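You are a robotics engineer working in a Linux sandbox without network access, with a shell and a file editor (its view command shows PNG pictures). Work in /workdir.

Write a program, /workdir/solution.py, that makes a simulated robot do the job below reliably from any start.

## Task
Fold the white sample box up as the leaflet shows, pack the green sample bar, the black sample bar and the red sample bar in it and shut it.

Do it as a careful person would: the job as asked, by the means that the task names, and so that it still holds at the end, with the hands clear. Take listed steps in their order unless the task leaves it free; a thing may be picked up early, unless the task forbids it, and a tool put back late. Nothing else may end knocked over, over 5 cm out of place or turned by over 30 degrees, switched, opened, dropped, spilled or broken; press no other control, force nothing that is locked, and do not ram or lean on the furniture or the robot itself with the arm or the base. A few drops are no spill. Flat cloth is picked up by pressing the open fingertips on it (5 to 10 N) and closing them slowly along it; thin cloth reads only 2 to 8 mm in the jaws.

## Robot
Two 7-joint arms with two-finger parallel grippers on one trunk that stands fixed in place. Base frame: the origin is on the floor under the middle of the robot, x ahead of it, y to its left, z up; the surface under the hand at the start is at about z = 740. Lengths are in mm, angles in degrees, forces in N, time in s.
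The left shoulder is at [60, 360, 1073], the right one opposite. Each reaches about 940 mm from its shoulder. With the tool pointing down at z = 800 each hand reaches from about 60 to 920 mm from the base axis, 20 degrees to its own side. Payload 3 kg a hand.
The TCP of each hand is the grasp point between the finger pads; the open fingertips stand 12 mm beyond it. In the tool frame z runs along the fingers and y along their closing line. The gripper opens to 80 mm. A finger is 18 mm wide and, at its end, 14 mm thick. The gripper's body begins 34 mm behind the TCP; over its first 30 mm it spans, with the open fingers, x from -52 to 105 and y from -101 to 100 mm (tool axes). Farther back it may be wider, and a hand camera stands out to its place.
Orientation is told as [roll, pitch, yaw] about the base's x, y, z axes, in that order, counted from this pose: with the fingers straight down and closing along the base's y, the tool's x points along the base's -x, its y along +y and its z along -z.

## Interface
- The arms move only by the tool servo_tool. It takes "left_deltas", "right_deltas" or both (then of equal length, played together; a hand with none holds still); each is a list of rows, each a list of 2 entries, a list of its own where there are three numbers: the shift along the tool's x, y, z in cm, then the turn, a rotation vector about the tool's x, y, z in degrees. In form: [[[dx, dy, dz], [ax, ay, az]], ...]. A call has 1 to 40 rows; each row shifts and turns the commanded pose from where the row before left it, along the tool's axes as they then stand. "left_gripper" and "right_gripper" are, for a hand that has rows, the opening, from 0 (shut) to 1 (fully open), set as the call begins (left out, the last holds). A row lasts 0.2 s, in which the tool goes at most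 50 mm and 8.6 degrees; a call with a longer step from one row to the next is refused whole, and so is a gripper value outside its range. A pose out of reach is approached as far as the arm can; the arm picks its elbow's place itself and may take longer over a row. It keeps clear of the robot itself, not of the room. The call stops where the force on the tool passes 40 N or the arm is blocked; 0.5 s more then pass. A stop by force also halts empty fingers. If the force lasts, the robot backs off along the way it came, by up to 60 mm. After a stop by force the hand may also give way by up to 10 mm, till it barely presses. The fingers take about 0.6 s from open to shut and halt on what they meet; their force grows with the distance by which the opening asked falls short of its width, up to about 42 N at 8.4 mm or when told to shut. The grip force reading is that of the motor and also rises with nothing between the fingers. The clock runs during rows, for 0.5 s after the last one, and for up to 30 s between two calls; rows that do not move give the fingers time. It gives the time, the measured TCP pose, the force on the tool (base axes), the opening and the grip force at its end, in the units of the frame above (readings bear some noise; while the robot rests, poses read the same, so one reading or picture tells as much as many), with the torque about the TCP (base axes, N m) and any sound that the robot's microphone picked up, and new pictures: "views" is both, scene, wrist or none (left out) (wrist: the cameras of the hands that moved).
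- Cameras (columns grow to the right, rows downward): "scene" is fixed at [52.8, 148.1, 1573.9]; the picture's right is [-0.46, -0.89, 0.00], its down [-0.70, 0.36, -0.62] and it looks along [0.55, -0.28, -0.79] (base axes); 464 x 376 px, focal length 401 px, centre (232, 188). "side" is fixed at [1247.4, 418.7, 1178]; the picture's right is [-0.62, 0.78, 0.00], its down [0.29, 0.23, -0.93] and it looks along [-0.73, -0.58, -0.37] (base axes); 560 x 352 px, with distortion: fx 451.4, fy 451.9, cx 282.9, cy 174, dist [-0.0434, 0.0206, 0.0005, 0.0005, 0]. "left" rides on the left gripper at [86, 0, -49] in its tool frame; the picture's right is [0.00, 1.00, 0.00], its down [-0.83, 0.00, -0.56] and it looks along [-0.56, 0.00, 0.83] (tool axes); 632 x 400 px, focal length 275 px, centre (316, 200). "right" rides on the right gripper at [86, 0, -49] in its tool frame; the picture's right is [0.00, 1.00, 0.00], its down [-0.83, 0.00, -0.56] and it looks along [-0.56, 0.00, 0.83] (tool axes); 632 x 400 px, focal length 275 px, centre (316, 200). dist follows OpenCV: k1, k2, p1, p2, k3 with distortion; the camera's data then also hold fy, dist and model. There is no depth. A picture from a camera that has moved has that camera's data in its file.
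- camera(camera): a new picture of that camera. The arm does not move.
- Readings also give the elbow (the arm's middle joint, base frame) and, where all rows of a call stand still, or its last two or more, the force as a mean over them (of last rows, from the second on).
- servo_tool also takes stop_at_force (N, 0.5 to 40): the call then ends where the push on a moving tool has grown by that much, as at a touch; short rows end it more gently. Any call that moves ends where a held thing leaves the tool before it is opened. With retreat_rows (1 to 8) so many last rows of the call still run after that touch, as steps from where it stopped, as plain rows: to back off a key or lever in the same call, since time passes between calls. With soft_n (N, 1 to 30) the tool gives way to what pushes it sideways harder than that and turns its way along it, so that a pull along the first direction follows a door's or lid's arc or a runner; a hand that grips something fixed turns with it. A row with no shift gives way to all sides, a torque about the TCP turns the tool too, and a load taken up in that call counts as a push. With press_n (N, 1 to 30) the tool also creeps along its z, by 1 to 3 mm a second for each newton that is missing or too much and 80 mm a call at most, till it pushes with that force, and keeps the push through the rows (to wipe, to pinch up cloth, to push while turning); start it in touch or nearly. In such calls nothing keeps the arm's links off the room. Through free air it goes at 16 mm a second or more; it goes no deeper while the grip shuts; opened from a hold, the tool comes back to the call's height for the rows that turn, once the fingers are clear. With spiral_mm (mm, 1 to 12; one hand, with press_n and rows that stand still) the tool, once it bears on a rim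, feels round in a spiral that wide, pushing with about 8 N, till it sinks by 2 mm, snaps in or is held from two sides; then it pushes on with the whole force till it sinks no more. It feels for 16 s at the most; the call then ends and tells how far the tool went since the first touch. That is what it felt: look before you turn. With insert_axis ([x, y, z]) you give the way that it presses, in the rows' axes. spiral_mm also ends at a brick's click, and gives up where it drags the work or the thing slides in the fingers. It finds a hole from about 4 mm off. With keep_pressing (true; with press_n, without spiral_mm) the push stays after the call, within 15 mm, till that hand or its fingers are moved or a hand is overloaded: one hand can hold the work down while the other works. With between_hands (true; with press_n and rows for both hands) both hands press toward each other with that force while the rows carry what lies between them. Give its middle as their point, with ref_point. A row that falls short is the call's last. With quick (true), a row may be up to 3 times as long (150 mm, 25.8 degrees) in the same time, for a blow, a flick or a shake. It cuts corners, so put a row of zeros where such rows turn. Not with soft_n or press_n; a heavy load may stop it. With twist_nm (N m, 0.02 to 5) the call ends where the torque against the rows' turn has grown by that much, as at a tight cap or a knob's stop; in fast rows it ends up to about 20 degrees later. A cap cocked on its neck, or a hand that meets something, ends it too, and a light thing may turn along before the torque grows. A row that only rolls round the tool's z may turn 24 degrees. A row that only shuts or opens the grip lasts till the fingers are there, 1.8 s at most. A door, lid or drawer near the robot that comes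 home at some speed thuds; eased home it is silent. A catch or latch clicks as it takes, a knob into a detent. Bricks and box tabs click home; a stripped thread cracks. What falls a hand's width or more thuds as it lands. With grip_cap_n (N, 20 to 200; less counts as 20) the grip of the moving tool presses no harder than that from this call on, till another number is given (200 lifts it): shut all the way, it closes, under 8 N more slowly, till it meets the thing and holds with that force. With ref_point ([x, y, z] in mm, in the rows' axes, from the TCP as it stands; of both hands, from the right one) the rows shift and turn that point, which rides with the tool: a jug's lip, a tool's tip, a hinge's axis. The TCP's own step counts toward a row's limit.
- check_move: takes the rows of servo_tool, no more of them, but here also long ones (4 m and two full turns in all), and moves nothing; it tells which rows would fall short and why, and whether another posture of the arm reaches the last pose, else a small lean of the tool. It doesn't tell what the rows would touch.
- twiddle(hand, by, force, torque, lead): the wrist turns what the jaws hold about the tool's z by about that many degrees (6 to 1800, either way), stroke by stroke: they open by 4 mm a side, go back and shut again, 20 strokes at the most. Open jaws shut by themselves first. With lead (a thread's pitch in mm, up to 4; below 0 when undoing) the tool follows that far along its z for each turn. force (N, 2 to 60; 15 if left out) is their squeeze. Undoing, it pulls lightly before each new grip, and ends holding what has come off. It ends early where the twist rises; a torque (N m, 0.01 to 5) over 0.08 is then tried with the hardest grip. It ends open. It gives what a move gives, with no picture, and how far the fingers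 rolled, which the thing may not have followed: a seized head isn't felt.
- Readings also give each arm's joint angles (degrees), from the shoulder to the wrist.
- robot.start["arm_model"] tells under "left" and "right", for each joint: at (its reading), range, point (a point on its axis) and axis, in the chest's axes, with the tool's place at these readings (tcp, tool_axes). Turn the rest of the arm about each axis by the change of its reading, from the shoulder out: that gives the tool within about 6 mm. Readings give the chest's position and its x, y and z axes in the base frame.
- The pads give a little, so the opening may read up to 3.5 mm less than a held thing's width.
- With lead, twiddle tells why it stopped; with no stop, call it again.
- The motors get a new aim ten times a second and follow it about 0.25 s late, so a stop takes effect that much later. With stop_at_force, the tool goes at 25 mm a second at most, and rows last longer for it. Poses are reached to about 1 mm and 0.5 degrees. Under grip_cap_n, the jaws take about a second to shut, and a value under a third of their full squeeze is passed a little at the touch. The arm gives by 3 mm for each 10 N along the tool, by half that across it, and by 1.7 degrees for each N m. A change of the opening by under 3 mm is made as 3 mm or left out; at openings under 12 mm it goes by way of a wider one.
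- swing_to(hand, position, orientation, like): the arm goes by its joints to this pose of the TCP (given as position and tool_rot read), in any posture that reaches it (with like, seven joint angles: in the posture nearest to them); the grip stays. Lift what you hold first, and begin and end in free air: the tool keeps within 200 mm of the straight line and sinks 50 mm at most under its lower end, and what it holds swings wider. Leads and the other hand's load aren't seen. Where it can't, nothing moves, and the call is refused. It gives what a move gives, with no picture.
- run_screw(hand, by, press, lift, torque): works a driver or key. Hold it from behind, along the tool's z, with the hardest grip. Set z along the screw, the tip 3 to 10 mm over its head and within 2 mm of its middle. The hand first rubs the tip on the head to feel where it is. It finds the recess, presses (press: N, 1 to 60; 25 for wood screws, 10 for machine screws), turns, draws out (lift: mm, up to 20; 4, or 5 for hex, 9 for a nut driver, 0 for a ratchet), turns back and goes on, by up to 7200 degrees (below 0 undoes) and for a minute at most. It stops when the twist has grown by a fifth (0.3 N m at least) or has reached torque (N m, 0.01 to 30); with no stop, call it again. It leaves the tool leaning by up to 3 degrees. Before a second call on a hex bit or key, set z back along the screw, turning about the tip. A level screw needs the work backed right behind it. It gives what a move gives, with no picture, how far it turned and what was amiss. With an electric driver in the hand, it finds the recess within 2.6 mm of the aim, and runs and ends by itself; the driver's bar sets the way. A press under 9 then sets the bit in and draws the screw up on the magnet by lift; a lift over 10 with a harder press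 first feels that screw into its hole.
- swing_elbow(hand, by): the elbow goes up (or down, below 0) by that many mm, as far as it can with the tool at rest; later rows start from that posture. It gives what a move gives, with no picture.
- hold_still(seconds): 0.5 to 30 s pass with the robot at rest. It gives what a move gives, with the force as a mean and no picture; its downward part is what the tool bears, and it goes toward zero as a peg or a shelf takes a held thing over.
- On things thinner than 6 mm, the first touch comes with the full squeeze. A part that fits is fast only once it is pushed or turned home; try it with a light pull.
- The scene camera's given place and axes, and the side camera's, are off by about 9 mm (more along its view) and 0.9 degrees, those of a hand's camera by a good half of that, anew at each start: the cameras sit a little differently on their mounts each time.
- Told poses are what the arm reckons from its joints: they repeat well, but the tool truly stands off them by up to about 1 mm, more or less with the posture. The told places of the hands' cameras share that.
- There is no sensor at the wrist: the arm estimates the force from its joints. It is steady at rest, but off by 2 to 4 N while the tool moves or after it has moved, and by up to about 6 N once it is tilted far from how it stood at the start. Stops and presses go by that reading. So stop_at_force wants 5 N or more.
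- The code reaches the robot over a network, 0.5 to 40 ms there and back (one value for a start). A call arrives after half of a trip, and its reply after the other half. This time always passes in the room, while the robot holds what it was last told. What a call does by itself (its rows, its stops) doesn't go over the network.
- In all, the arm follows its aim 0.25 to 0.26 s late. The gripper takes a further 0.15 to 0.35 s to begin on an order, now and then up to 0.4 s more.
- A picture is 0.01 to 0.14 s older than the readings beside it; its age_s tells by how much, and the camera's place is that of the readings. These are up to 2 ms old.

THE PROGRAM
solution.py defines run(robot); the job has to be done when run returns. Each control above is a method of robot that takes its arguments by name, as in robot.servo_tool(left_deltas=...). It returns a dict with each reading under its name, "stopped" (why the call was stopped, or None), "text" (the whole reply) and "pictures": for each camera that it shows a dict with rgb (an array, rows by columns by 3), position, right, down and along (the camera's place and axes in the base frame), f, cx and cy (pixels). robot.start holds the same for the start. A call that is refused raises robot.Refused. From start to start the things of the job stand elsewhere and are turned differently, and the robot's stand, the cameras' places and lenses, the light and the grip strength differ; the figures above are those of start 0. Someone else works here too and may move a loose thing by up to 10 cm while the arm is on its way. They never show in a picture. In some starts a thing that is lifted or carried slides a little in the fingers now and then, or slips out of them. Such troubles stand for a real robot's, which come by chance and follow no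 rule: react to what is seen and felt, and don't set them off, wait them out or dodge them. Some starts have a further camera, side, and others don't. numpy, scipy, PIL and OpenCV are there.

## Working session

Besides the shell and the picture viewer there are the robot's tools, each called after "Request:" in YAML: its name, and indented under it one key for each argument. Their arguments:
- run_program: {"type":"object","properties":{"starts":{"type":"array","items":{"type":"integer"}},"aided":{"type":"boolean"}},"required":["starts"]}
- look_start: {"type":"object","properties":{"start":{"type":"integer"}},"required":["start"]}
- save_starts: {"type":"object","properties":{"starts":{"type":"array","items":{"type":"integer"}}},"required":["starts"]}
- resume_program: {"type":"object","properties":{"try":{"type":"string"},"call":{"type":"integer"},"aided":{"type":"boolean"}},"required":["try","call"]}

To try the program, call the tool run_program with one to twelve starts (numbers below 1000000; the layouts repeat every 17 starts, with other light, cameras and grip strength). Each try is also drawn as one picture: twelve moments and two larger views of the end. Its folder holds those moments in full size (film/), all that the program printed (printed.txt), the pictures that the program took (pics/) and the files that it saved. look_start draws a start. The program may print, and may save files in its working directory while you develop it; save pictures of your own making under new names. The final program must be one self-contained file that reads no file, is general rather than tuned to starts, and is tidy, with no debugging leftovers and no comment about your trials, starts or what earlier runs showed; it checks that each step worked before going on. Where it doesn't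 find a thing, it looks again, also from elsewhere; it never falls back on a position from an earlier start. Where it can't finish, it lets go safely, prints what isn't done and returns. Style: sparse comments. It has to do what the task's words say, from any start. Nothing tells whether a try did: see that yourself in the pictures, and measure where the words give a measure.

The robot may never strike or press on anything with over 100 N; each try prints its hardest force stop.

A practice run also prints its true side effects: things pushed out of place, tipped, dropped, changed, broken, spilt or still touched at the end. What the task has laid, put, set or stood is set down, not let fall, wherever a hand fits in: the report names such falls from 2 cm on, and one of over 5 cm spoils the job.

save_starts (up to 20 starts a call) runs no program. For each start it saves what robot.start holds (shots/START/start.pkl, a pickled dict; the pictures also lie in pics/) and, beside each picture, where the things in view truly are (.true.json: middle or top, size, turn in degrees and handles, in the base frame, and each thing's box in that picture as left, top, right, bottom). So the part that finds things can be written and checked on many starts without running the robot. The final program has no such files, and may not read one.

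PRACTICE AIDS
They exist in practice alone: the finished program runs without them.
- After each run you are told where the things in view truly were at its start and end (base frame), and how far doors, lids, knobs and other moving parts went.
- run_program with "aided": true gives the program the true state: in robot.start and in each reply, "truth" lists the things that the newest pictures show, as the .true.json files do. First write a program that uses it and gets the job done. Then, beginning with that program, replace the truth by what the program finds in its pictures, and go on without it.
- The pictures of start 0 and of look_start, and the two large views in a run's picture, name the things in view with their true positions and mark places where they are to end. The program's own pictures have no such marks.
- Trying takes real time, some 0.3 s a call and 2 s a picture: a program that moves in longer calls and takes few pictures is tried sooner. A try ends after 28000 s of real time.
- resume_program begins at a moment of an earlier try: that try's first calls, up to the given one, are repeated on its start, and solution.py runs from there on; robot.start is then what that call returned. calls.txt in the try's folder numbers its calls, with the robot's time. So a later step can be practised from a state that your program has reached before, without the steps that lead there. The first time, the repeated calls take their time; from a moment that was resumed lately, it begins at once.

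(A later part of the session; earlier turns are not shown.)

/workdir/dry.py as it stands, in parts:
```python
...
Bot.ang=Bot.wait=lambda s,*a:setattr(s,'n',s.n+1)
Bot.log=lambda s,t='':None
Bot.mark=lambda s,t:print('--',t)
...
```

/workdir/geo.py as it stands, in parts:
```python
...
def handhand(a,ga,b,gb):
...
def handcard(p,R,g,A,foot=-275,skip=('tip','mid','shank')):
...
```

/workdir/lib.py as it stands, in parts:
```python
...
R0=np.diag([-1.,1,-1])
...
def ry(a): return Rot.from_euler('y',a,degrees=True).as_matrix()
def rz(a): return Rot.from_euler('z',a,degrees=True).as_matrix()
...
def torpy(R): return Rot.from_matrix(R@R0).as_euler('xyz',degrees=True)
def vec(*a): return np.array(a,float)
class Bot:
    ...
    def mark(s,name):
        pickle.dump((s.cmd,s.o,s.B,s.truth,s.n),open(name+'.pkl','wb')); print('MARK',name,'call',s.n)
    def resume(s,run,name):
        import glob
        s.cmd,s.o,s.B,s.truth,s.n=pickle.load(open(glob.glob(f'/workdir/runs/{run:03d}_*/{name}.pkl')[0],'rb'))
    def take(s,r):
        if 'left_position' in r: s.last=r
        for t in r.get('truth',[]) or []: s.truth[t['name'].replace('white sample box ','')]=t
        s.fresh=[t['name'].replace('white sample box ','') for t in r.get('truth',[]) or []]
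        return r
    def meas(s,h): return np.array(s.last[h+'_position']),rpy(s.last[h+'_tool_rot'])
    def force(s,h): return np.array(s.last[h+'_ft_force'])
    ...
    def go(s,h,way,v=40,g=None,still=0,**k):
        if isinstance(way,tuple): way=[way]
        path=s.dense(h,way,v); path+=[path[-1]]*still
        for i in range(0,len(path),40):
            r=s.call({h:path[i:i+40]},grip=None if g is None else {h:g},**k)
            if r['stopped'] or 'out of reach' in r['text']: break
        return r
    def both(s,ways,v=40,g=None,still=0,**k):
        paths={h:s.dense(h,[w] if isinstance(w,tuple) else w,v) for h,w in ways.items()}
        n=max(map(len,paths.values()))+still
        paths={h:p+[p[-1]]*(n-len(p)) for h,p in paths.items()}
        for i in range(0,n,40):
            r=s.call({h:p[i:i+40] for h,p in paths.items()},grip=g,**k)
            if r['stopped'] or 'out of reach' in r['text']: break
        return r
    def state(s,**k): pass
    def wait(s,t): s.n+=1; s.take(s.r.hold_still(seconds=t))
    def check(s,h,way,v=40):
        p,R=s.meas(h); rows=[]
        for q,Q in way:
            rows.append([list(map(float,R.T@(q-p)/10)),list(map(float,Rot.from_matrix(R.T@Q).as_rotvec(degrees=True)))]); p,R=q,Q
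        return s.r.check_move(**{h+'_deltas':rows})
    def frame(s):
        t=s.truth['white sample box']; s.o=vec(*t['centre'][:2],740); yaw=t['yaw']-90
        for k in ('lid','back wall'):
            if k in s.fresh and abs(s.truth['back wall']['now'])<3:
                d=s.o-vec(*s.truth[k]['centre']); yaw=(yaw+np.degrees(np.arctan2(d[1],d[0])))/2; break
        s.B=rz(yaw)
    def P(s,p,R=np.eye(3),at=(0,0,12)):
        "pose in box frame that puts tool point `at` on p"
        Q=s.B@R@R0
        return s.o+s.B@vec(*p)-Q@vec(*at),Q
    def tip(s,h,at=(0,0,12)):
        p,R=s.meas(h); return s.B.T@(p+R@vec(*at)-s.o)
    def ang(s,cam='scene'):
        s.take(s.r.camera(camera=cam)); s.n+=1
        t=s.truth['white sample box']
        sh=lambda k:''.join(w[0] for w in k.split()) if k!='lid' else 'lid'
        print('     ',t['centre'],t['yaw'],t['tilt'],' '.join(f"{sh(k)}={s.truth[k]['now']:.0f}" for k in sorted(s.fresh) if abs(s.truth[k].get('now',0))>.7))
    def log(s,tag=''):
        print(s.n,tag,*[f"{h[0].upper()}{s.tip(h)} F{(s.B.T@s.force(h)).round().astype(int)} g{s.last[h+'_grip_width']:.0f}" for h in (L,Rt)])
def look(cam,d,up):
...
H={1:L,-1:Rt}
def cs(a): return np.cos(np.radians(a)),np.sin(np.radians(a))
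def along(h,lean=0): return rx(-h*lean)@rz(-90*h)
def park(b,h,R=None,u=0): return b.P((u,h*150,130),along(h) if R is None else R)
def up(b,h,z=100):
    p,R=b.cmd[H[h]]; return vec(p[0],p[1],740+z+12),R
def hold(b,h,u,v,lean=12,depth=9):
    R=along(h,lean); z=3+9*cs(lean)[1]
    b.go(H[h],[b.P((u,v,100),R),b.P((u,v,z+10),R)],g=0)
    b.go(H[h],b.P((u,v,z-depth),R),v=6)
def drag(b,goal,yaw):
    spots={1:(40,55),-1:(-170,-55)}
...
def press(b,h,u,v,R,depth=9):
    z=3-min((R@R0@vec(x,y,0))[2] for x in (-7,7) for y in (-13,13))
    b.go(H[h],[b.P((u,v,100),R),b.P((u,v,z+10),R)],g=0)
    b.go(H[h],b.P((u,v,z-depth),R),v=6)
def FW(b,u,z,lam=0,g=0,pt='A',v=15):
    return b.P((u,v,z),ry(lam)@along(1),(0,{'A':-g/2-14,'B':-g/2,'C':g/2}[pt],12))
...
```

Request:
resume_program:
  try: "016_start0"
  call: 116
  aided: true

```text
start 0: the program ran to its end; ended at 242 s after 14 calls; force stops 0; side effects: none; picture: runs/018_start0/film.png
truly, at the start (base frame, mm): white sample box middle [585.0, -111.0, 741.0], turned 81.0 degrees; green sample bar middle [807.0, 24.0, 749.0], turned -118.0 degrees; white sample box inside top [584.0, -111.0, 743.0], turned 81.0 degrees; black sample bar middle [825.0, -121.0, 749.0], turned -166.0 degrees; red sample bar middle [829.0, -229.0, 749.0], turned -4.0 degrees; sample box leaflet middle [538.0, -405.0, 873.0], turned -177.0 degrees; white sample box left back ear middle [470.0, -212.0, 741.0], turned to 0.0 degrees (shut 90.0, open 0.0); white sample box left side middle [567.0, -228.0, 741.0], turned to 0.0 degrees (shut 90.0, open 0.0); white sample box left lid wing middle [377.0, -187.0, 741.0], turned to 0.0 degrees (shut 90.0, open 0.0); white sample box right side middle [604.0, 6.0,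 741.0], turned to 0.0 degrees (shut 90.0, open 0.0); white sample box right back ear middle [507.0, 21.0, 741.0], turned to 0.0 degrees (shut 90.0, open 0.0); white sample box right front ear middle [703.0, -10.0, 741.0], turned to -0.0 degrees (shut 90.0, open 0.0); white sample box left front ear middle [666.0, -243.0, 741.0], turned to -0.0 degrees (shut 90.0, open 0.0); white sample box back wall middle [488.0, -95.0, 741.0], turned to -0.0 degrees (shut 90.0, open 0.0); white sample box lid middle [396.0, -81.0, 741.0], turned to 0.0 degrees (shut 90.0, open 0.0); white sample box right lid wing middle [411.0, 26.0, 741.0], turned to 0.0 degrees (shut 90.0, open 0.0)
truly, at the end (base frame, mm): white sample box middle [507.0, -28.0, 742.0], turned 89.0 degrees; green sample bar middle [807.0, 24.0, 749.0], turned -118.0 degrees; white sample box inside top [505.0, -28.0, 743.0], turned 89.0 degrees; black sample bar middle [825.0, -121.0, 749.0], turned -166.0 degrees; red sample bar middle [829.0, -229.0, 749.0], turned -4.0 degrees; white sample box inner wall middle [576.0, -29.0, 765.0], turned to 102.6 degrees (shut 90.0, open 0.0); white sample box front wall middle [584.0, -29.0, 763.0], turned to 89.5 degrees (shut 90.0, open 0.0); white sample box wall top middle [580.0, -29.0, 785.0], turned to 76.2 degrees (shut 90.0, open 0.0); white sample box right front ear middle [581.0, 41.0, 764.0], turned to 89.5 degrees (shut 90.0, open 0.0); white sample box right side middle [508.0, 69.0, 763.0], turned to 88.4 degrees (shut 90.0, open 0.0); white sample box left back ear middle [427.0, -100.0, 764.0], turned to 77.7 degrees (shut 90.0, open 0.0); white sample box left side middle [505.0, -125.0, 763.0], turned to 88.4 degrees (shut 90.0, open 0.0); white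 sample box left lid wing middle [311.0, -133.0, 742.0], turned to 0.1 degrees (shut 90.0, open 0.0); white sample box right back ear middle [430.0, 46.0, 764.0], turned to 78.3 degrees (shut 90.0, open 0.0); white sample box back wall middle [408.0, -27.0, 742.0], turned to -0.0 degrees (shut 90.0, open 0.0); white sample box lid middle [315.0, -25.0, 742.0], turned to 0.0 degrees (shut 90.0, open 0.0)
truly, parts that move: white sample box left back ear turns from 90 (shut) to 0 (open) degrees: 0 at the start, 0 to 77.7 on the way, 77.7 at the end; white sample box left side turns from 90 (shut) to 0 (open) degrees: 0 at the start, 0 to 88.5 on the way, 88.4 at the end; white sample box left lid wing turns from 90 (shut) to 0 (open) degrees: 0 at the start, 0 to 0.1 on the way, 0.1 at the end; white sample box right side turns from 90 (shut) to 0 (open) degrees: 0 at the start, 0 to 88.5 on the way, 88.4 at the end; white sample box right back ear turns from 90 (shut) to 0 (open) degrees: 0 at the start, 0 to 78.4 on the way, 78.3 at the end; white sample box right front ear turns from 90 (shut) to 0 (open) degrees: -0 at the start, -0 to 90 on the way, 89.5 at the end; white sample box left front ear turns from 90 (shut) to 0 (open) degrees: -0 at the start, -0 to -0 on the way, -0 at the end; white sample box back wall turns from 90 (shut) to 0 (open) degrees: -0 at the start, -0.4 to -0 on the way, -0 at the end
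117 (73.5, 12, 0, 14)0.1 w13.7 L[70.9 15.3 10.9] F[ 0  0 -1] g14 R[-101.7 -119.   110.3] F[-2  0 -1] g0

      [505.0, -27.0, 742.0] 89.0 0 fw=90 iw=108 lbe=78 ls=88 rbe=78 rfe=90 rs=88 wt=70
119 (73.5, 12, 0, 0)41.9 w9.2 L[70.9 15.4 10.9] F[ 0  0 -2] g9 R[-101.7 -119.   110.3] F[-2  0 -1] g0
{}
      [505.0, -27.0, 742.0] 89.0 0 fw=90 iw=110 lbe=78 ls=88 rbe=78 rfe=90 rs=88 wt=70
121 (73.5, 4, 0, 0)41.9 w9.2 L[71.8 14.7 11.3] F[-4  4 13] g9 R[-102.  -118.9  110.4] F[-2 -1 -1] g0
{}
      [506.0, -28.0, 742.0] 89.0 0 fw=90 iw=109 lbe=78 ls=88 rbe=78 rfe=90 rs=88 wt=71
123 (73.5, 4, -6, 0)41.7 w9.9 L[72.8 14.7 11. ] F[ 0  2 14] g10 R[-101.8 -118.9  110.4] F[-1 -1  0] g0
{}
      [506.0, -28.0, 741.0] 89.0 0 fw=91 iw=104 lbe=78 ls=88 rbe=78 rfe=90 rs=88 wt=76
125 (73.5, 0, -6, 0)42.2 w9.9 L[73.  14.6 10.9] F[-1  3 20] g10 R[-102.  -118.9  110.4] F[-1 -1  0] g0
{}
      [506.0, -28.0, 741.0] 89.0 0 fw=91 iw=104 lbe=78 ls=88 rbe=78 rfe=90 rs=88 wt=77
127 (73.5, 4, 0, 0)42.2 w9.2 L[72.1 14.4 10.6] F[-3  3 12] g9 R[-102.  -118.9  110.4] F[-1 -1  0] g0
{}
      [506.0, -28.0, 742.0] 89.0 0 fw=90 iw=104 lbe=78 ls=88 rbe=78 rfe=90 rs=88 wt=76
129 (73.5, 10, 0, 40)0.1 w40.3 L[71.3 15.3  9.2] F[-1  1  0] g40 R[-101.7 -119.   110.3] F[-1 -1  0] g0
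{}
      [507.0, -28.0, 742.0] 89.0 0 fw=90 iw=103 lbe=78 ls=88 rbe=78 rfe=90 rs=88 wt=76
MARK g call 130
```

```bash
cd /workdir && cat > e.py <<'E'
def run(robot):
    b=Bot(robot); b.resume(18,'g'); b.state(rs=88,ls=88,rfe=90,lfe=90,rbe=80,lbe=80,fw=90,wt=80,iw=100)
    F=lambda *a,**k:FW(b,*a,**k)
    keys=set()
    def step(u,z,lam,g,still=6,v=3):
        r=b.go(L,F(u,z,lam,0,'C'),g=g,v=v,still=still)
        b.log(str((u,z,lam,g))+str(r.get('left_grip_force'))+' w'+str(r.get('left_grip_width')))
        if keys and set(r)-keys: print(set(r)-keys)
        keys.update(r); b.ang('side')
    b.go(L,F(73.5,60,0,0,'C'))
    b.go(L,F(62,56,0,0,'C'),g=0,still=3)
    step(62,42,0,0)
    step(62,35,0,0)
    step(62,60,0,0,0,20)
    b.go(L,F(73.5,60,0,0,'C'),g=30,still=2)
    step(73.5,10,0,30,0,20)
    step(73.5,10,0,0)
    step(73.5,8,-8,0)
    step(73.5,6,-15,0)
    step(73.5,10,-15,30)
    step(73.5,10,0,30)
    step(73.5,10,0,0)
    step(73.5,6,-10,0)
    step(73.5,10,-10,30)
    b.mark('g')
E
cat lib.py e.py > solution.py; python3 dry.py 5
```

```text
-- g
```

Request:
resume_program:
  try: "018_start0"
  call: 130
  aided: true

```text
start 0: the program ran to its end; ended at 271 s after 27 calls; force stops 0; side effects: none; picture: runs/019_start0/film.png
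truly, at the start (base frame, mm): white sample box middle [585.0, -111.0, 741.0], turned 81.0 degrees; green sample bar middle [807.0, 24.0, 749.0], turned -118.0 degrees; white sample box inside top [584.0, -111.0, 743.0], turned 81.0 degrees; black sample bar middle [825.0, -121.0, 749.0], turned -166.0 degrees; red sample bar middle [829.0, -229.0, 749.0], turned -4.0 degrees; sample box leaflet middle [538.0, -405.0, 873.0], turned -177.0 degrees; white sample box left back ear middle [470.0, -212.0, 741.0], turned to 0.0 degrees (shut 90.0, open 0.0); white sample box left side middle [567.0, -228.0, 741.0], turned to 0.0 degrees (shut 90.0, open 0.0); white sample box left lid wing middle [377.0, -187.0, 741.0], turned to 0.0 degrees (shut 90.0, open 0.0); white sample box right side middle [604.0, 6.0, 741.0], turned to 0.0 degrees (shut 90.0, open 0.0); white sample box right back ear middle [507.0, 21.0, 741.0], turned to 0.0 degrees (shut 90.0, open 0.0); white sample box right front ear middle [703.0, -10.0, 741.0], turned to -0.0 degrees (shut 90.0, open 0.0); white sample box left front ear middle [666.0, -243.0, 741.0], turned to -0.0 degrees (shut 90.0, open 0.0); white sample box back wall middle [488.0, -95.0, 741.0], turned to -0.0 degrees (shut 90.0, open 0.0); white sample box lid middle [396.0, -81.0, 741.0], turned to 0.0 degrees (shut 90.0, open 0.0); white sample box right lid wing middle [411.0, 26.0, 741.0], turned to 0.0 degrees (shut 90.0, open 0.0)
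truly, at the end (base frame, mm): white sample box middle [504.0, -29.0, 742.0], turned 89.0 degrees; green sample bar middle [807.0, 24.0, 749.0], turned -118.0 degrees; white sample box inside top [503.0, -29.0, 743.0], turned 89.0 degrees; black sample bar middle [825.0, -121.0, 749.0], turned -166.0 degrees; red sample bar middle [829.0, -229.0, 749.0], turned -4.0 degrees; white sample box inner wall middle [574.0, -30.0, 764.0], turned to 95.0 degrees (shut 90.0, open 0.0); white sample box front wall middle [581.0, -30.0, 763.0], turned to 89.3 degrees (shut 90.0, open 0.0); white sample box wall top middle [578.0, -30.0, 785.0], turned to 83.9 degrees (shut 90.0, open 0.0); white sample box right front ear middle [578.0, 40.0, 763.0], turned to 89.5 degrees (shut 90.0, open 0.0); white sample box right side middle [505.0, 68.0, 763.0], turned to 88.9 degrees (shut 90.0, open 0.0); white sample box left back ear middle [425.0, -101.0, 763.0], turned to 77.6 degrees (shut 90.0, open 0.0); white sample box left side middle [503.0, -126.0, 763.0], turned to 88.9 degrees (shut 90.0, open 0.0); white sample box left lid wing middle [309.0, -135.0, 742.0], turned to 0.1 degrees (shut 90.0, open 0.0); white sample box right back ear middle [427.0, 45.0, 763.0], turned to 78.3 degrees (shut 90.0, open 0.0); white sample box back wall middle [406.0, -28.0, 742.0], turned to -0.0 degrees (shut 90.0, open 0.0); white sample box lid middle [313.0, -27.0, 742.0], turned to 0.0 degrees (shut 90.0, open 0.0)
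truly, parts that move: white sample box left back ear turns from 90 (shut) to 0 (open) degrees: 0 at the start, 0 to 77.7 on the way, 77.6 at the end; white sample box left side turns from 90 (shut) to 0 (open) degrees: 0 at the start, 0 to 88.9 on the way, 88.9 at the end; white sample box left lid wing turns from 90 (shut) to 0 (open) degrees: 0 at the start, 0 to 0.1 on the way, 0.1 at the end; white sample box right side turns from 90 (shut) to 0 (open) degrees: 0 at the start, 0 to 88.9 on the way, 88.9 at the end; white sample box right back ear turns from 90 (shut) to 0 (open) degrees: 0 at the start, 0 to 78.4 on the way, 78.3 at the end; white sample box right front ear turns from 90 (shut) to 0 (open) degrees: -0 at the start, -0 to 90 on the way, 89.5 at the end; white sample box left front ear turns from 90 (shut) to 0 (open) degrees: -0 at the start, -0 to -0 on the way, -0 at the end; white sample box back wall turns from 90 (shut) to 0 (open) degrees: -0 at the start, -0.8 to 0.7 on the way, -0 at the end
   ! 133 heard: click, click
133 (62, 42, 0, 0)30.2 w0.0 L[60.5 15.  45.8] F[-4  3  8] g0 R[-101.9 -118.9  110.3] F[-1 -1  0] g0
      [507.0, -28.0, 742.0] 89.0 0 fw=89 iw=98 lbe=78 ls=89 rbe=78 rfe=90 rs=89 wt=81
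135 (62, 35, 0, 0)30.5 w0.0 L[61.5 14.7 44.4] F[-6  4 18] g0 R[-102.  -118.9  110.4] F[-1 -1  0] g0
      [507.0, -29.0, 743.0] 89.0 1 bw=-1 fw=89 iw=97 lbe=78 ls=89 rbe=78 rfe=90 rs=89 wt=82
137 (62, 60, 0, 0)30.4 w0.0 L[59.2 15.1 59.3] F[0 2 0] g0 R[-101.7 -119.   110.2] F[-1 -1  0] g0
      [507.0, -28.0, 742.0] 89.0 0 fw=89 iw=97 lbe=78 ls=89 rbe=78 rfe=90 rs=89 wt=82
140 (73.5, 10, 0, 30)0.1 w30.0 L[70.4 14.6 10. ] F[-1  0  0] g30 R[-101.8 -119.1  110.3] F[-1 -1  0] g0
      [507.0, -28.0, 742.0] 89.0 0 fw=89 iw=97 lbe=78 ls=89 rbe=78 rfe=90 rs=89 wt=82
142 (73.5, 10, 0, 0)41.9 w9.2 L[71.1 14.8  9.8] F[-1  0 -1] g9 R[-101.7 -119.   110.3] F[-1 -1  1] g0
      [505.0, -28.0, 742.0] 89.0 0 fw=90 iw=98 lbe=78 ls=89 rbe=78 rfe=90 rs=89 wt=83
144 (73.5, 8, -8, 0)42.0 w10.1 L[72.  15.3 11.2] F[2 2 7] g10 R[-101.7 -119.   110.3] F[-1 -1  1] g0
      [505.0, -28.0, 742.0] 89.0 1 fw=91 iw=97 lbe=78 ls=89 rbe=78 rfe=90 rs=89 wt=84
146 (73.5, 6, -15, 0)41.8 w12.6 L[71.2 14.1  8.9] F[1 1 6] g13 R[-101.7 -118.9  110.3] F[-1 -1  0] g0
      [503.0, -29.0, 742.0] 89.0 0 fw=91 iw=96 lbe=78 ls=89 rbe=78 rfe=90 rs=89 wt=85
148 (73.5, 10, -15, 30)0.0 w29.4 L[71.9 15.2 10.4] F[1 1 3] g29 R[-101.7 -118.9  110.3] F[-1 -1  0] g0
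      [502.0, -28.0, 741.0] 89.0 0 fw=89 iw=96 lbe=78 ls=89 rbe=78 rfe=90 rs=89 wt=84
150 (73.5, 10, 0, 30)0.1 w29.6 L[71.1 15.1  9.6] F[0 2 0] g30 R[-101.7 -119.   110.2] F[-1 -1  0] g0
      [502.0, -29.0, 742.0] 89.0 0 fw=89 iw=96 lbe=78 ls=89 rbe=78 rfe=90 rs=89 wt=84
152 (73.5, 10, 0, 0)41.7 w9.4 L[71.1 15.2  9.5] F[0 1 0] g9 R[-101.7 -119.   110.3] F[-1 -1  0] g0
      [505.0, -29.0, 742.0] 89.0 0 fw=90 iw=96 lbe=78 ls=89 rbe=78 rfe=90 rs=89 wt=84
154 (73.5, 6, -10, 0)42.1 w10.7 L[71.6 15.   8.9] F[0 1 7] g11 R[-101.7 -118.9  110.3] F[-1 -1  0] g0
      [504.0, -29.0, 741.0] 89.0 0 fw=91 iw=96 lbe=78 ls=89 rbe=78 rfe=90 rs=89 wt=85
156 (73.5, 10, -10, 30)0.0 w29.8 L[71.4 15.1  9.4] F[-1  0 -1] g30 R[-101.7 -119.   110.3] F[-1 -1  0] g0
      [504.0, -29.0, 742.0] 89.0 0 fw=89 iw=95 lbe=78 ls=89 rbe=78 rfe=90 rs=89 wt=84
MARK g call 157
```

```bash
cd /workdir
cat >> lib.py <<'E'
def flap_pose(b,th,r=26,v=20):
    c,n=cs(th); lam=-min(15,max(0,th-20)*.3)
    return b.P((-262-r*c,v,1.5+r*n-2*max(0,c)+max(0,-c)*(1+28*cs(-lam)[1]*0)),ry(lam*max(0,min(1,(160-th)/40)))@along(1),(0,14,12))
def wing_pose(b,s,th,r=26,u=-205):
    c,n=cs(th); return b.P((u,s*(92+r*c),1.5+r*n-2*max(0,c)),np.eye(3),(0,-14*s,12))
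E
cat > s1.py <<'E'
exec(open('lib.py').read())
import geo,sys
class D: o=vec(0,0,0);B=np.eye(3);P=Bot.P
b=D()
def search(cases,lo,hi,n=450):
    res=[]; rng=np.random.default_rng(0)
    def ev(x):
        out=[]
        for h,Wk,A in cases:
            u,v,yaw,roll,lean=x
            R=rz(-h*yaw)@ry(-roll)@along(h,lean); z=3-min((R@R0@vec(x,y,0))[2] for x in (-7,7) for y in (-13,13))
            p=b.P((u,-h*v,z),R)
            c,e=geo.handcard(*p,0,A,skip=('tip','mid'))
            if min(c[0],e[0])<6: return -99+min(c[0],e[0]),
            hh=min(geo.handhand(w,g,p,0) for w,g in Wk)
            ws=min(np.linalg.norm((w[0]-w[1][:,2]*260)-(p[0]-p[1][:,2]*260)) for w,g in Wk)
            out.append((min(c[0]*1.5,e[0],hh[0],(ws-170)/2),c,e,hh,round(ws)))
        return min(out)
    for i in range(n):
        x=(lo+(hi-lo)*rng.random(5)).round()
        if i>n*.55: x=np.clip((max(res,key=lambda r:r[0][0])[1]+rng.normal(size=5)*3).round(),lo,hi)
        res.append((ev(x),x))
    res.sort(key=lambda r:-r[0][0])
    for r in res[:3]: print(r)
A=dict(rs=88,ls=88,rfe=90,lfe=90,rbe=78,lbe=78,fw=90,wt=85,iw=95)
if __name__=='__main__':
    search([(-1,[(flap_pose(b,t),0) for t in (0,45,90,120,145,165)],A)],vec(-230,-40,-100,-25,-5),vec(-175,0,100,25,40))
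    A.update(lf=95)
    search([(-s,[(wing_pose(b,s,t),0) for t in (0,90,130,165)],dict(A,**{'lr'[s<0]+'lw':95})) for s in (1,-1)],vec(-240,-75,-60,-20,-5),vec(-160,0,60,20,35))
E
time python3 s1.py
```

```text
((10, (11, 'body-lbe'), (12, 'cam-table'), (10, 'body-block'), 191), array([-209.,  -40.,   10.,   -8.,   24.]))
((10, (13, 'body-lbe'), (10, 'cam-table'), (13, 'block-body'), 193), array([-207.,  -40.,    8.,   -6.,   25.]))
((10, (13, 'body-lbe'), (10, 'cam-table'), (10, 'block-body'), 191), array([-209.,  -38.,    8.,   -7.,   25.]))
((0, (6, 'shank-1-rlw'), (24, 'cam-table'), (0, 'body-block'), 213), array([-219.,  -54.,   18.,   -3.,   18.]))
((0, (6, 'body-llw'), (26, 'cam-table'), (0, 'body-block'), 214), array([-225.,  -53.,   11.,    1.,   17.]))
((0, (6, 'body-llw'), (24, 'cam-table'), (0, 'body-block'), 215), array([-223.,  -54.,   14.,   -2.,   18.]))
real	0m15.138s
user	0m15.181s
sys	0m0.080s
```

```bash
cd /workdir && python3 - <<'E'
s=open('lib.py').read()
s=s[:s.index('def flap_pose')]
s+='''def turn_path(b,hinge,head,spin,ln,top):
    "head: yaw of the outward direction; the hand starts with its closing line across the crease"
    out=rz(head)@vec(1,0,0); Z=vec(0,0,1); hinge=vec(*hinge,1.5); r=ln-10
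    y0=head-90+(0 if spin<0 else 180); y0=(y0+180)%360-180
    Y=lambda t:Rot.from_rotvec(np.cross(Z,out)*t,degrees=True).as_matrix()
    def edge(th,r=r,z=0):
        c,n=cs(th); return b.P(hinge+out*(r*c+14)+Z*(r*n-2*c+z),rz(y0))
    def spun(t): return b.P(hinge+out*(2+14*cs(t)[0]+8*cs(t)[1])+Z*(r-4),Y(t/9)@rz(y0+spin*t))
    def over(th):
        c,n=cs(th); return b.P(hinge+(r-2)*(out*c+Z*n)+9*(out*n-Z*c),Y(10)@rz(y0+spin*90),(0,0,3))
    return edge,[edge(t) for t in range(5,86,5)]+[spun(t) for t in range(0,91,15)]+[over(t) for t in range(95,top+1,5)],over
FL={'flap':((-262,15),180,1,36),1:((-205,92),90,-1,35.5),-1:((-205,-92),-90,1,35.5)}
'''
open('lib.py','w').write(s)
s=open('s1.py').read()
s=s[:s.index("    search([(-1,[(flap")]+'''    W=lambda k:[(p,0) for p in [turn_path(b,*FL[k],165)[0](0)]+turn_path(b,*FL[k],165)[1][4::3]]
    for k in FL: print([torpy(p[0][1]).round() for p in W(k)[::4]])
    search([(-1,W('flap'),A)],vec(-200,-40,-100,-25,-5),vec(-170,0,100,25,40),300)
    A.update(lf=95)
    search([(-s,W(s),dict(A,**{'lr'[s<0]+'lw':95})) for s in (1,-1)],vec(-235,-60,-60,-20,-5),vec(-165,0,60,20,35),300)
'''
open('s1.py','w').write(s)
E
time python3 s1.py
```

```text
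[array([  0.,   0., -90.]), array([  0.,   0., -90.]), array([ -0., -10.,   0.]), array([ -0., -10.,   0.])]
[array([0., 0., 0.]), array([0., 0., 0.]), array([  0., -10., -90.]), array([  0., -10., -90.])]
[array([0., 0., 0.]), array([0., 0., 0.]), array([  0., -10.,  90.]), array([  0., -10.,  90.])]
((13, (10, 'cam-ls'), (13, 'cam-table'), (14, 'body-body'), 231), array([-170.,  -40.,   48.,   15.,   23.]))
((11, (8, 'cam-ls'), (16, 'cam-table'), (11, 'body-body'), 223), array([-170.,  -40.,   48.,    9.,   22.]))
((11, (15, 'cam-ls'), (11, 'cam-table'), (11, 'body-body'), 232), array([-170.,  -40.,   45.,   13.,   24.]))
((19, (14, 'cam-lbe'), (21, 'body-table'), (19, 'body-block'), 235), array([-166.,  -43.,   38.,  -13.,   19.]))
((18.0, (12, 'body-llw'), (22, 'cam-table'), (19, 'body-block'), 235), array([-167.,  -43.,   38.,  -10.,   19.]))
((18.0, (12, 'body-llw'), (20, 'cam-table'), (20, 'body-block'), 241), array([-165.,  -42.,   37.,  -11.,   20.]))
real	0m33.379s
user	0m33.316s
sys	0m0.035s
```

```bash
cd /workdir && cat >> lib.py <<'E'
def turn(b,key,top):
    w=1 if key=='flap' else key; W=H[w]; h=-w
    u,v,yaw,roll,lean=(-172,-40,47,14,23) if key=='flap' else (-167,-43,38,-12,19)
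    RH=rz(-h*yaw)@ry(-roll)@along(h,lean); ln=FL[key][3]
    edge,path,over=turn_path(b,*FL[key],top)
    b.both({W:edge(0,ln+10,90),H[h]:b.P((u,-h*(v-20),100),RH)},g={L:0,Rt:0})
    press(b,h,u,-h*v,RH,11)
    b.go(W,[edge(0,ln+7,10),edge(0,ln+6)])
    b.go(W,edge(0),v=5,still=1); b.log('push')
    b.go(W,path[:17]); b.log('up'); b.ang('side')
    b.go(W,path[17:],still=5); b.log('over'); b.ang('side'); b.wait(4)
    p,R=over(90)
    b.go(W,[over(t) for t in range(top-15,89,-15)]+[(p+vec(0,0,80),R)])
    b.both({H[k]:[up(b,k),park(b,k,u=-120)] for k in H}); b.ang('side'); b.frame()
E
cat > e.py <<'E'
def run(robot):
    b=Bot(robot); b.resume(19,'g'); b.state(rs=88,ls=88,rfe=90,lfe=90,rbe=80,lbe=80,fw=90,wt=80,iw=100)
    F=lambda *a,**k:FW(b,*a,**k)
    b.go(L,F(73.5,18,0,0,'C')); b.go(L,F(73.5,18,0,0,'C'),g=5,still=4)
    b.o=vec(580,-27,740); b.B=np.eye(3)
    b.go(L,F(73.5,18,0,0,'C'),v=15); b.go(L,F(73.5,18,0,0,'C'),g=30,still=3); b.go(L,F(73.5,110,0,0,'C'))
    b.both({H[k]:park(b,k,u=-120) for k in H}); b.ang('side'); b.frame()
    b.mark('h')
    turn(b,'flap',165); b.state(lf=95); b.mark('i')
    turn(b,1,165); b.state(rlw=95)
    turn(b,-1,165); b.mark('j')
E
cat lib.py e.py > solution.py; python3 dry.py 9
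```

```text
-- h
167 [('r', [-172.0, -40.0, -2.0])] [(8, 'body-llw'), (2, 'cam-table')]
-- i
180 [('r', [-167.0, -43.0, -3.0])] [(8, 'body-base')]
193 [('l', [-167.0, 43.0, -3.0])] [(3, 'body-rlw')]
-- j
```

```bash
cd /workdir && sed -i 's/(-172,-40,47,14,23)/(-170,-42,47,13,21)/' lib.py && cat lib.py e.py > solution.py; python3 dry.py 9
```

```text
-- h
167 [('r', [-170.0, -42.0, -3.0])] [(6, 'cam-table')]
-- i
180 [('r', [-167.0, -43.0, -3.0])] [(8, 'body-base')]
193 [('l', [-167.0, 43.0, -3.0])] [(3, 'body-rlw')]
-- j
```

Request:
resume_program:
  try: "019_start0"
  call: 157
  aided: true

```text
start 0: the program ran to its end; ended at 360 s after 46 calls; force stops 6, the hardest at 108 N; side effects: none; picture: runs/020_start0/film.png
truly, at the start (base frame, mm): white sample box middle [585.0, -111.0, 741.0], turned 81.0 degrees; green sample bar middle [807.0, 24.0, 749.0], turned -118.0 degrees; white sample box inside top [584.0, -111.0, 743.0], turned 81.0 degrees; black sample bar middle [825.0, -121.0, 749.0], turned -166.0 degrees; red sample bar middle [829.0, -229.0, 749.0], turned -4.0 degrees; sample box leaflet middle [538.0, -405.0, 873.0], turned -177.0 degrees; white sample box left back ear middle [470.0, -212.0, 741.0], turned to 0.0 degrees (shut 90.0, open 0.0); white sample box left side middle [567.0, -228.0, 741.0], turned to 0.0 degrees (shut 90.0, open 0.0); white sample box left lid wing middle [377.0, -187.0, 741.0], turned to 0.0 degrees (shut 90.0, open 0.0); white sample box right side middle [604.0, 6.0, 741.0], turned to 0.0 degrees (shut 90.0, open 0.0); white sample box right back ear middle [507.0, 21.0, 741.0], turned to 0.0 degrees (shut 90.0, open 0.0); white sample box right front ear middle [703.0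, -10.0, 741.0], turned to -0.0 degrees (shut 90.0, open 0.0); white sample box left front ear middle [666.0, -243.0, 741.0], turned to -0.0 degrees (shut 90.0, open 0.0); white sample box back wall middle [488.0, -95.0, 741.0], turned to -0.0 degrees (shut 90.0, open 0.0); white sample box lid middle [396.0, -81.0, 741.0], turned to 0.0 degrees (shut 90.0, open 0.0); white sample box right lid wing middle [411.0, 26.0, 741.0], turned to 0.0 degrees (shut 90.0, open 0.0)
truly, at the end (base frame, mm): white sample box middle [596.0, -33.0, 742.0], turned 84.0 degrees; green sample bar middle [807.0, 24.0, 749.0], turned -118.0 degrees; white sample box inside top [594.0, -33.0, 743.0], turned 84.0 degrees; black sample bar middle [825.0, -121.0, 749.0], turned -166.0 degrees; red sample bar middle [829.0, -229.0, 749.0], turned -4.0 degrees; white sample box lid middle [406.0, -13.0, 742.0], turned to 0.0 degrees (shut 90.0, open 0.0); white sample box back wall middle [498.0, -23.0, 742.0], turned to -0.0 degrees (shut 90.0, open 0.0); white sample box right lid wing middle [414.0, 95.0, 742.0], turned to 1.5 degrees (shut 90.0, open 0.0); white sample box right back ear middle [526.0, 48.0, 763.0], turned to 78.2 degrees (shut 90.0, open 0.0); white sample box left lid wing middle [392.0, -120.0, 743.0], turned to 6.2 degrees (shut 90.0, open 0.0); white sample box lid flap middle [318.0, -4.0, 744.0], turned to 7.9 degrees (shut 90.0, open 0.0); white sample box left back ear middle [510.0, -97.0, 763.0], turned to 77.5 degrees (shut 90.0, open 0.0); white sample box right side middle [606.0, 64.0, 763.0], turned to 88.9 degrees (shut 90.0, open 0.0); white sample box left side middle [586.0, -129.0, 763.0], turned to 88.9 degrees (shut 90.0, open 0.0); white sample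 box inner wall middle [665.0, -40.0, 764.0], turned to 95.3 degrees (shut 90.0, open 0.0); white sample box wall top middle [669.0, -40.0, 785.0], turned to 83.7 degrees (shut 90.0, open 0.0)
truly, parts that move: white sample box left back ear turns from 90 (shut) to 0 (open) degrees: 0 at the start, 0 to 77.7 on the way, 77.5 at the end; white sample box left side turns from 90 (shut) to 0 (open) degrees: 0 at the start, 0 to 88.9 on the way, 88.9 at the end; white sample box left lid wing turns from 90 (shut) to 0 (open) degrees: 0 at the start, 0 to 6.2 on the way, 6.2 at the end; white sample box right side turns from 90 (shut) to 0 (open) degrees: 0 at the start, 0 to 88.9 on the way, 88.9 at the end; white sample box right back ear turns from 90 (shut) to 0 (open) degrees: 0 at the start, 0 to 78.3 on the way, 78.2 at the end; white sample box right front ear turns from 90 (shut) to 0 (open) degrees: -0 at the start, -0 to 90 on the way, 89.5 at the end; white sample box left front ear turns from 90 (shut) to 0 (open) degrees: -0 at the start, -0 to -0 on the way, -0 at the end; white sample box back wall turns from 90 (shut) to 0 (open) degrees: -0 at the start, -0.8 to 0.7 on the way, -0 at the end
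 0] g0 R[-170.8  -41.7    7.5] F[ 0 -3  5] g0
      [589.0, -41.0, 742.0] 87.0 0 iw=95 lbe=78 ls=89 lf=8 rbe=78 rs=89 wt=84
172 over L[-238.8   14.3    7.5] F[-1  1  0] g0 R[-170.8  -41.7    7.5] F[-1 -3  5] g0
      [589.0, -41.0, 742.0] 87.0 0 iw=95 lbe=78 ls=89 lf=8 rbe=78 rs=89 wt=84
      [589.0, -41.0, 742.0] 87.0 0 lbe=78 ls=89 lf=8 rbe=78 rfe=90 rs=89
MARK i call 177
182 push L[-204.7  144.9   -0.8] F[-2 34 10] g0 R[-167.   -42.9    5.5] F[-11  -7  35] g0
   ! 183 stopped in row 7 (left hand): the force on the tool passed its limit at 45 N (the readings are from after the stop); the commanded pose is now the measured one
183 up L[-205.4  146.1   -1.2] F[-4  5  0] g0 R[-166.7  -43.1    7.1] F[-2 -1  6] g0
      [590.0, -41.0, 742.0] 87.0 0 iw=95 lbe=78 ls=89 lf=8 rbe=78 rs=89 wt=84
   ! 185 stopped in row 3 (left hand): the force on the tool passed its limit at 50 N (the readings are from after the stop); the commanded pose is now the measured one
185 over L[-205.8  145.7   -0.9] F[1 8 1] g0 R[-166.4  -43.3    7.9] F[-2  1  2] g0
      [590.0, -42.0, 742.0] 87.0 0 iw=95 lbe=78 ls=89 lf=8 rbe=78 rs=89 wt=84
   ! 188 stopped in row 4 (left hand): the force on the tool passed its limit at 51 N (the readings are from after the stop); the commanded pose is now the measured one
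      [590.0, -42.0, 742.0] 87.0 0 lbe=78 ls=89 lf=8 rbe=78 rfe=90 rs=89
   ! 194 stopped in row 4 (right hand): the force on the tool passed its limit at 108 N (the readings are from after the stop); the commanded pose is now the measured on
   ! 195 stopped in row 3 (right hand): the force on the tool passed its limit at 50 N (the readings are from after the stop); the commanded pose is now the measured one
195 push L[-166.5   41.3    8.6] F[1 3 3] g0 R[-206.  -141.9    0.9] F[-1  0 -2] g0
196 up L[-166.6   41.3    8.5] F[0 3 2] g0 R[-204.5 -107.9   26.2] F[ 0 -1 -2] g0
      [596.0, -33.0, 742.0] 84.0 0 iw=95 lbe=78 llw=6 ls=89 lf=8 rbe=78 rlw=2 rs=89 wt=84
198 over L[-166.6   41.3    8.6] F[0 3 2] g0 R[-205.3  -70.     6.9] F[-2 -1 -1] g0
      [596.0, -33.0, 742.0] 84.0 0 iw=95 lbe=78 llw=6 ls=89 lf=8 rbe=78 rlw=2 rs=89 wt=84
   ! 202 the right forearm leant on something, up to 51 N
   ! 202 hardest press of base, trunk or arm so far: 45 N
   ! 202 stopped in row 3 (right hand): the arm was blocked (forearm on something outside); the commanded pose is now the measured one
      [596.0, -33.0, 742.0] 84.0 0 iw=95 lbe=78 llw=6 ls=89 lf=8 rbe=78 rlw=2 rs=89 wt=84
MARK j call 203
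```

```bash
cd /workdir && head -12 runs/020_start0/printed.txt
```

```text
      [578.0, -27.0, 742.0] 90.0 0 lbe=78 ls=89 rbe=78 rfe=90 rs=89
MARK h call 164
   ! 169 stopped in row 3 (left hand): the force on the tool passed its limit at 40 N (the readings are from after the stop); the commanded pose is now the measured one
169 push L[-318.    14.6    0.6] F[0 1 0] g10 R[-171.7  -41.4    7.6] F[-1 -2  5] g0
170 up L[-278.2   14.9   26.6] F[0 2 0] g0 R[-170.8  -41.7    7.5] F[ 0 -3  5] g0
      [589.0, -41.0, 742.0] 87.0 0 iw=95 lbe=78 ls=89 lf=8 rbe=78 rs=89 wt=84
172 over L[-238.8   14.3    7.5] F[-1  1  0] g0 R[-170.8  -41.7    7.5] F[-1 -3  5] g0
      [589.0, -41.0, 742.0] 87.0 0 iw=95 lbe=78 ls=89 lf=8 rbe=78 rs=89 wt=84
      [589.0, -41.0, 742.0] 87.0 0 lbe=78 ls=89 lf=8 rbe=78 rfe=90 rs=89
MARK i call 177
182 push L[-204.7  144.9   -0.8] F[-2 34 10] g0 R[-167.   -42.9    5.5] F[-11  -7  35] g0
   ! 183 stopped in row 7 (left hand): the force on the tool passed its limit at 45 N (the readings are from after the stop); the commanded pose is now the measured one
```

View /workdir/runs/020_start0/film.png

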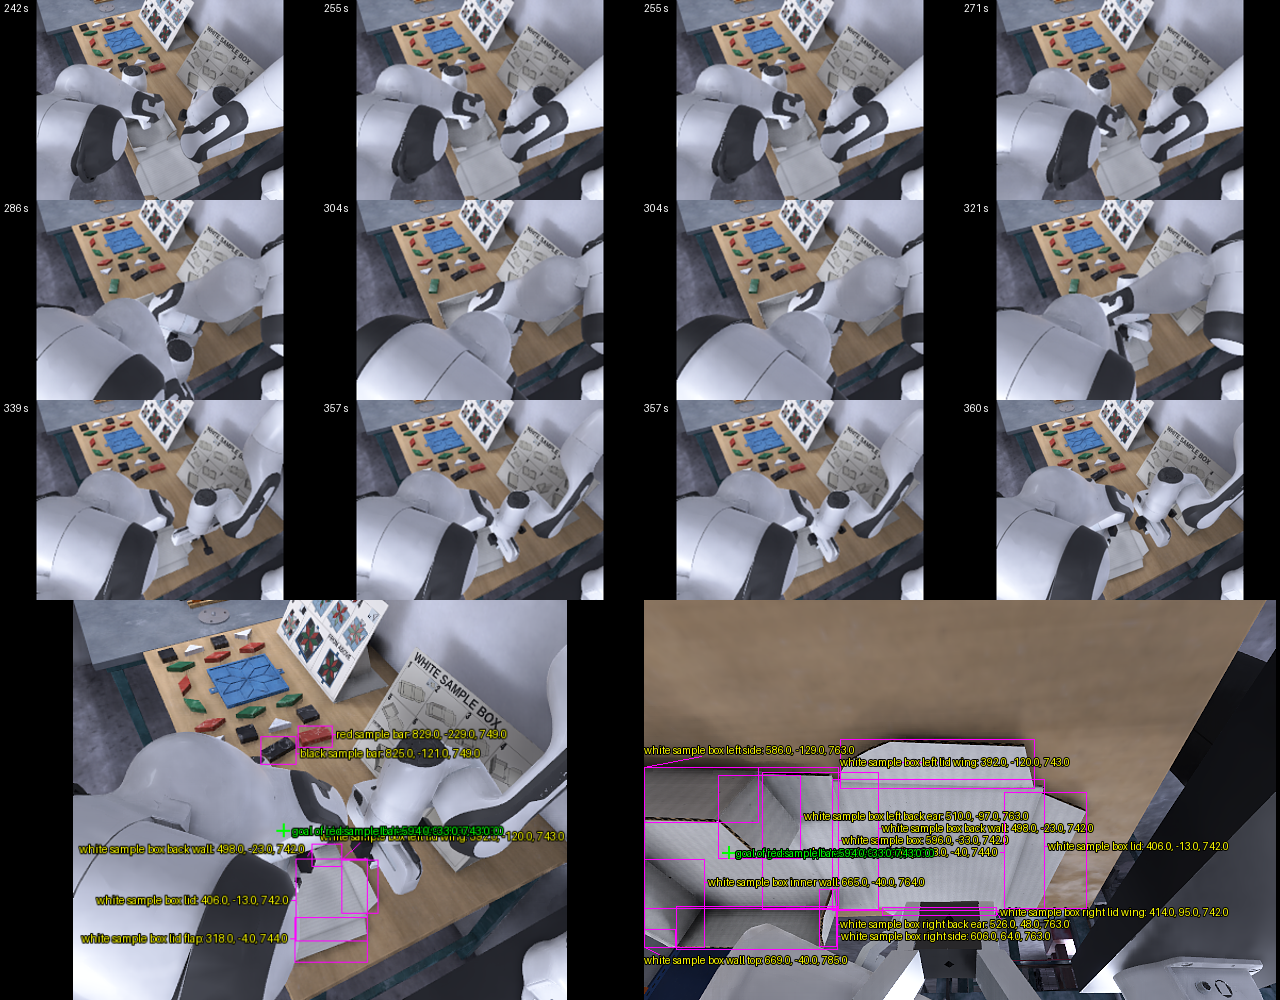

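```bash
cd /workdir
python3 - <<'E'
s=open('lib.py').read()
s=s.replace("""    def state(s,**k): pass
""","""    def state(s,**k): pass
    def swivel(s,h):
        p,R=s.meas(h); d=(p-R[:,2]*210)[:2]-vec(60,360 if h==L else -360); e=vec(*s.last[h+'_elbow'][:2])-vec(60,360 if h==L else -360)
        return (d[0]*e[1]-d[1]*e[0])/np.linalg.norm(d)
    def elbows(s,lim=50):
        for h in (L,Rt):
            if abs(s.swivel(h))>lim:
                a=s.swivel(h); t=s.last['time']; s.n+=1; r=s.take(s.r.swing_elbow(hand=h,by=250))
                print('elbow',h,round(a),round(s.swivel(h)),round(s.last['time']-t,1),s.last[h+'_joint angles'],(s.meas(h)[0]-s.cmd[h][0]).round(1)); s.cmd[h]=s.meas(h)
    def lean_in(s,h,d,force,first,limit=22):
        "advance along d until the push reaches force"
        f0=s.force(h); p,R=s.cmd[h]; t=first
        while True:
            r=s.go(h,(p+d*t,R),v=5,still=2); f=(f0-s.force(h))@d
            if r['stopped']: raise SystemExit
            if f>force-2.5 or t>limit: return t,f
            t+=2.5 if f<4 else np.clip((force-f)/3,1,4)
""")
s=s.replace("""g{s.last[h+'_grip_width']:.0f}" for""","""g{s.last[h+'_grip_width']:.0f} e{s.swivel(h):.0f}" for""")
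s=s.replace("""    b.go(H[h],[b.P((u,v,100),R),b.P((u,v,z+10),R)],g=0)
    b.go(H[h],b.P((u,v,z-depth),R),v=6)
def FW""","""    b.go(H[h],[b.P((u,v,100),R),b.P((u,v,z+5),R)],g=0,v=22)
    print('hold',b.lean_in(H[h],vec(0,0,-1),depth*2,10))
def FW""")
s=s.replace("def turn_path(b,hinge,head,spin,ln,top):","def turn_path(b,hinge,head,spin,ln,top,r0=None):")
s=s.replace("return edge,[edge(t) for t in range(5,86,5)]","return edge,[edge(t,np.interp(t,(25,60),(r0 or r,r))) for t in range(5,86,5)]")
s=s.replace("""    b.go(W,[edge(0,ln+7,10),edge(0,ln+6)])
    b.go(W,edge(0),v=5,still=1); b.log('push')
    b.go(W,path[:17]); b.log('up'); b.ang('side')
    b.go(W,path[17:],still=5); b.log('over')""","""    b.go(W,[edge(0,ln+7,8),edge(0,ln+7,4),edge(0,ln+6)],v=22)
    t,f=b.lean_in(W,-b.B@rz(FL[key][1])@vec(1,0,0),14,7); b.log(f'push {t:.1f} {f:.1f}')
    edge,path,over=turn_path(b,*FL[key],top,ln+6-t)
    r=b.go(W,path[:17]); b.log('up'); b.ang('side')
    if r['stopped']: raise SystemExit
    r=b.go(W,path[17:],still=5); b.log('over')""")
s=s.replace("b.both({H[k]:[up(b,k),park(b,k,u=-120)] for k in H}); b.ang('side'); b.frame()","b.both({H[k]:[up(b,k),park(b,k,u=-120)] for k in H}); b.elbows(); b.ang('side'); b.frame()")
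open('lib.py','w').write(s)
s=open('dry.py').read()
s=s.replace("Bot.log=","Bot.elbows=lambda s:None\ndef li(s,h,d,f,first,limit=0):\n    p,R=s.cmd[h]; s.go(h,(p+d*5,R)); return 12,0\nBot.lean_in=li\nBot.log=")
open('dry.py','w').write(s)
E
cat > e.py <<'E'
def run(robot):
    b=Bot(robot); b.resume(20,'h'); b.state(rs=88,ls=88,rfe=90,lfe=90,rbe=80,lbe=80,fw=90,wt=80,iw=100)
    b.log(); b.elbows()
    turn(b,'flap',165); b.state(lf=95); b.mark('i')
    turn(b,1,165); b.state(rlw=95)
    turn(b,-1,165); b.mark('j')
E
cat lib.py e.py > solution.py; python3 dry.py 9
```

```text
hold (12, 0)
-- i
hold (12, 0)
hold (12, 0)
-- j
```

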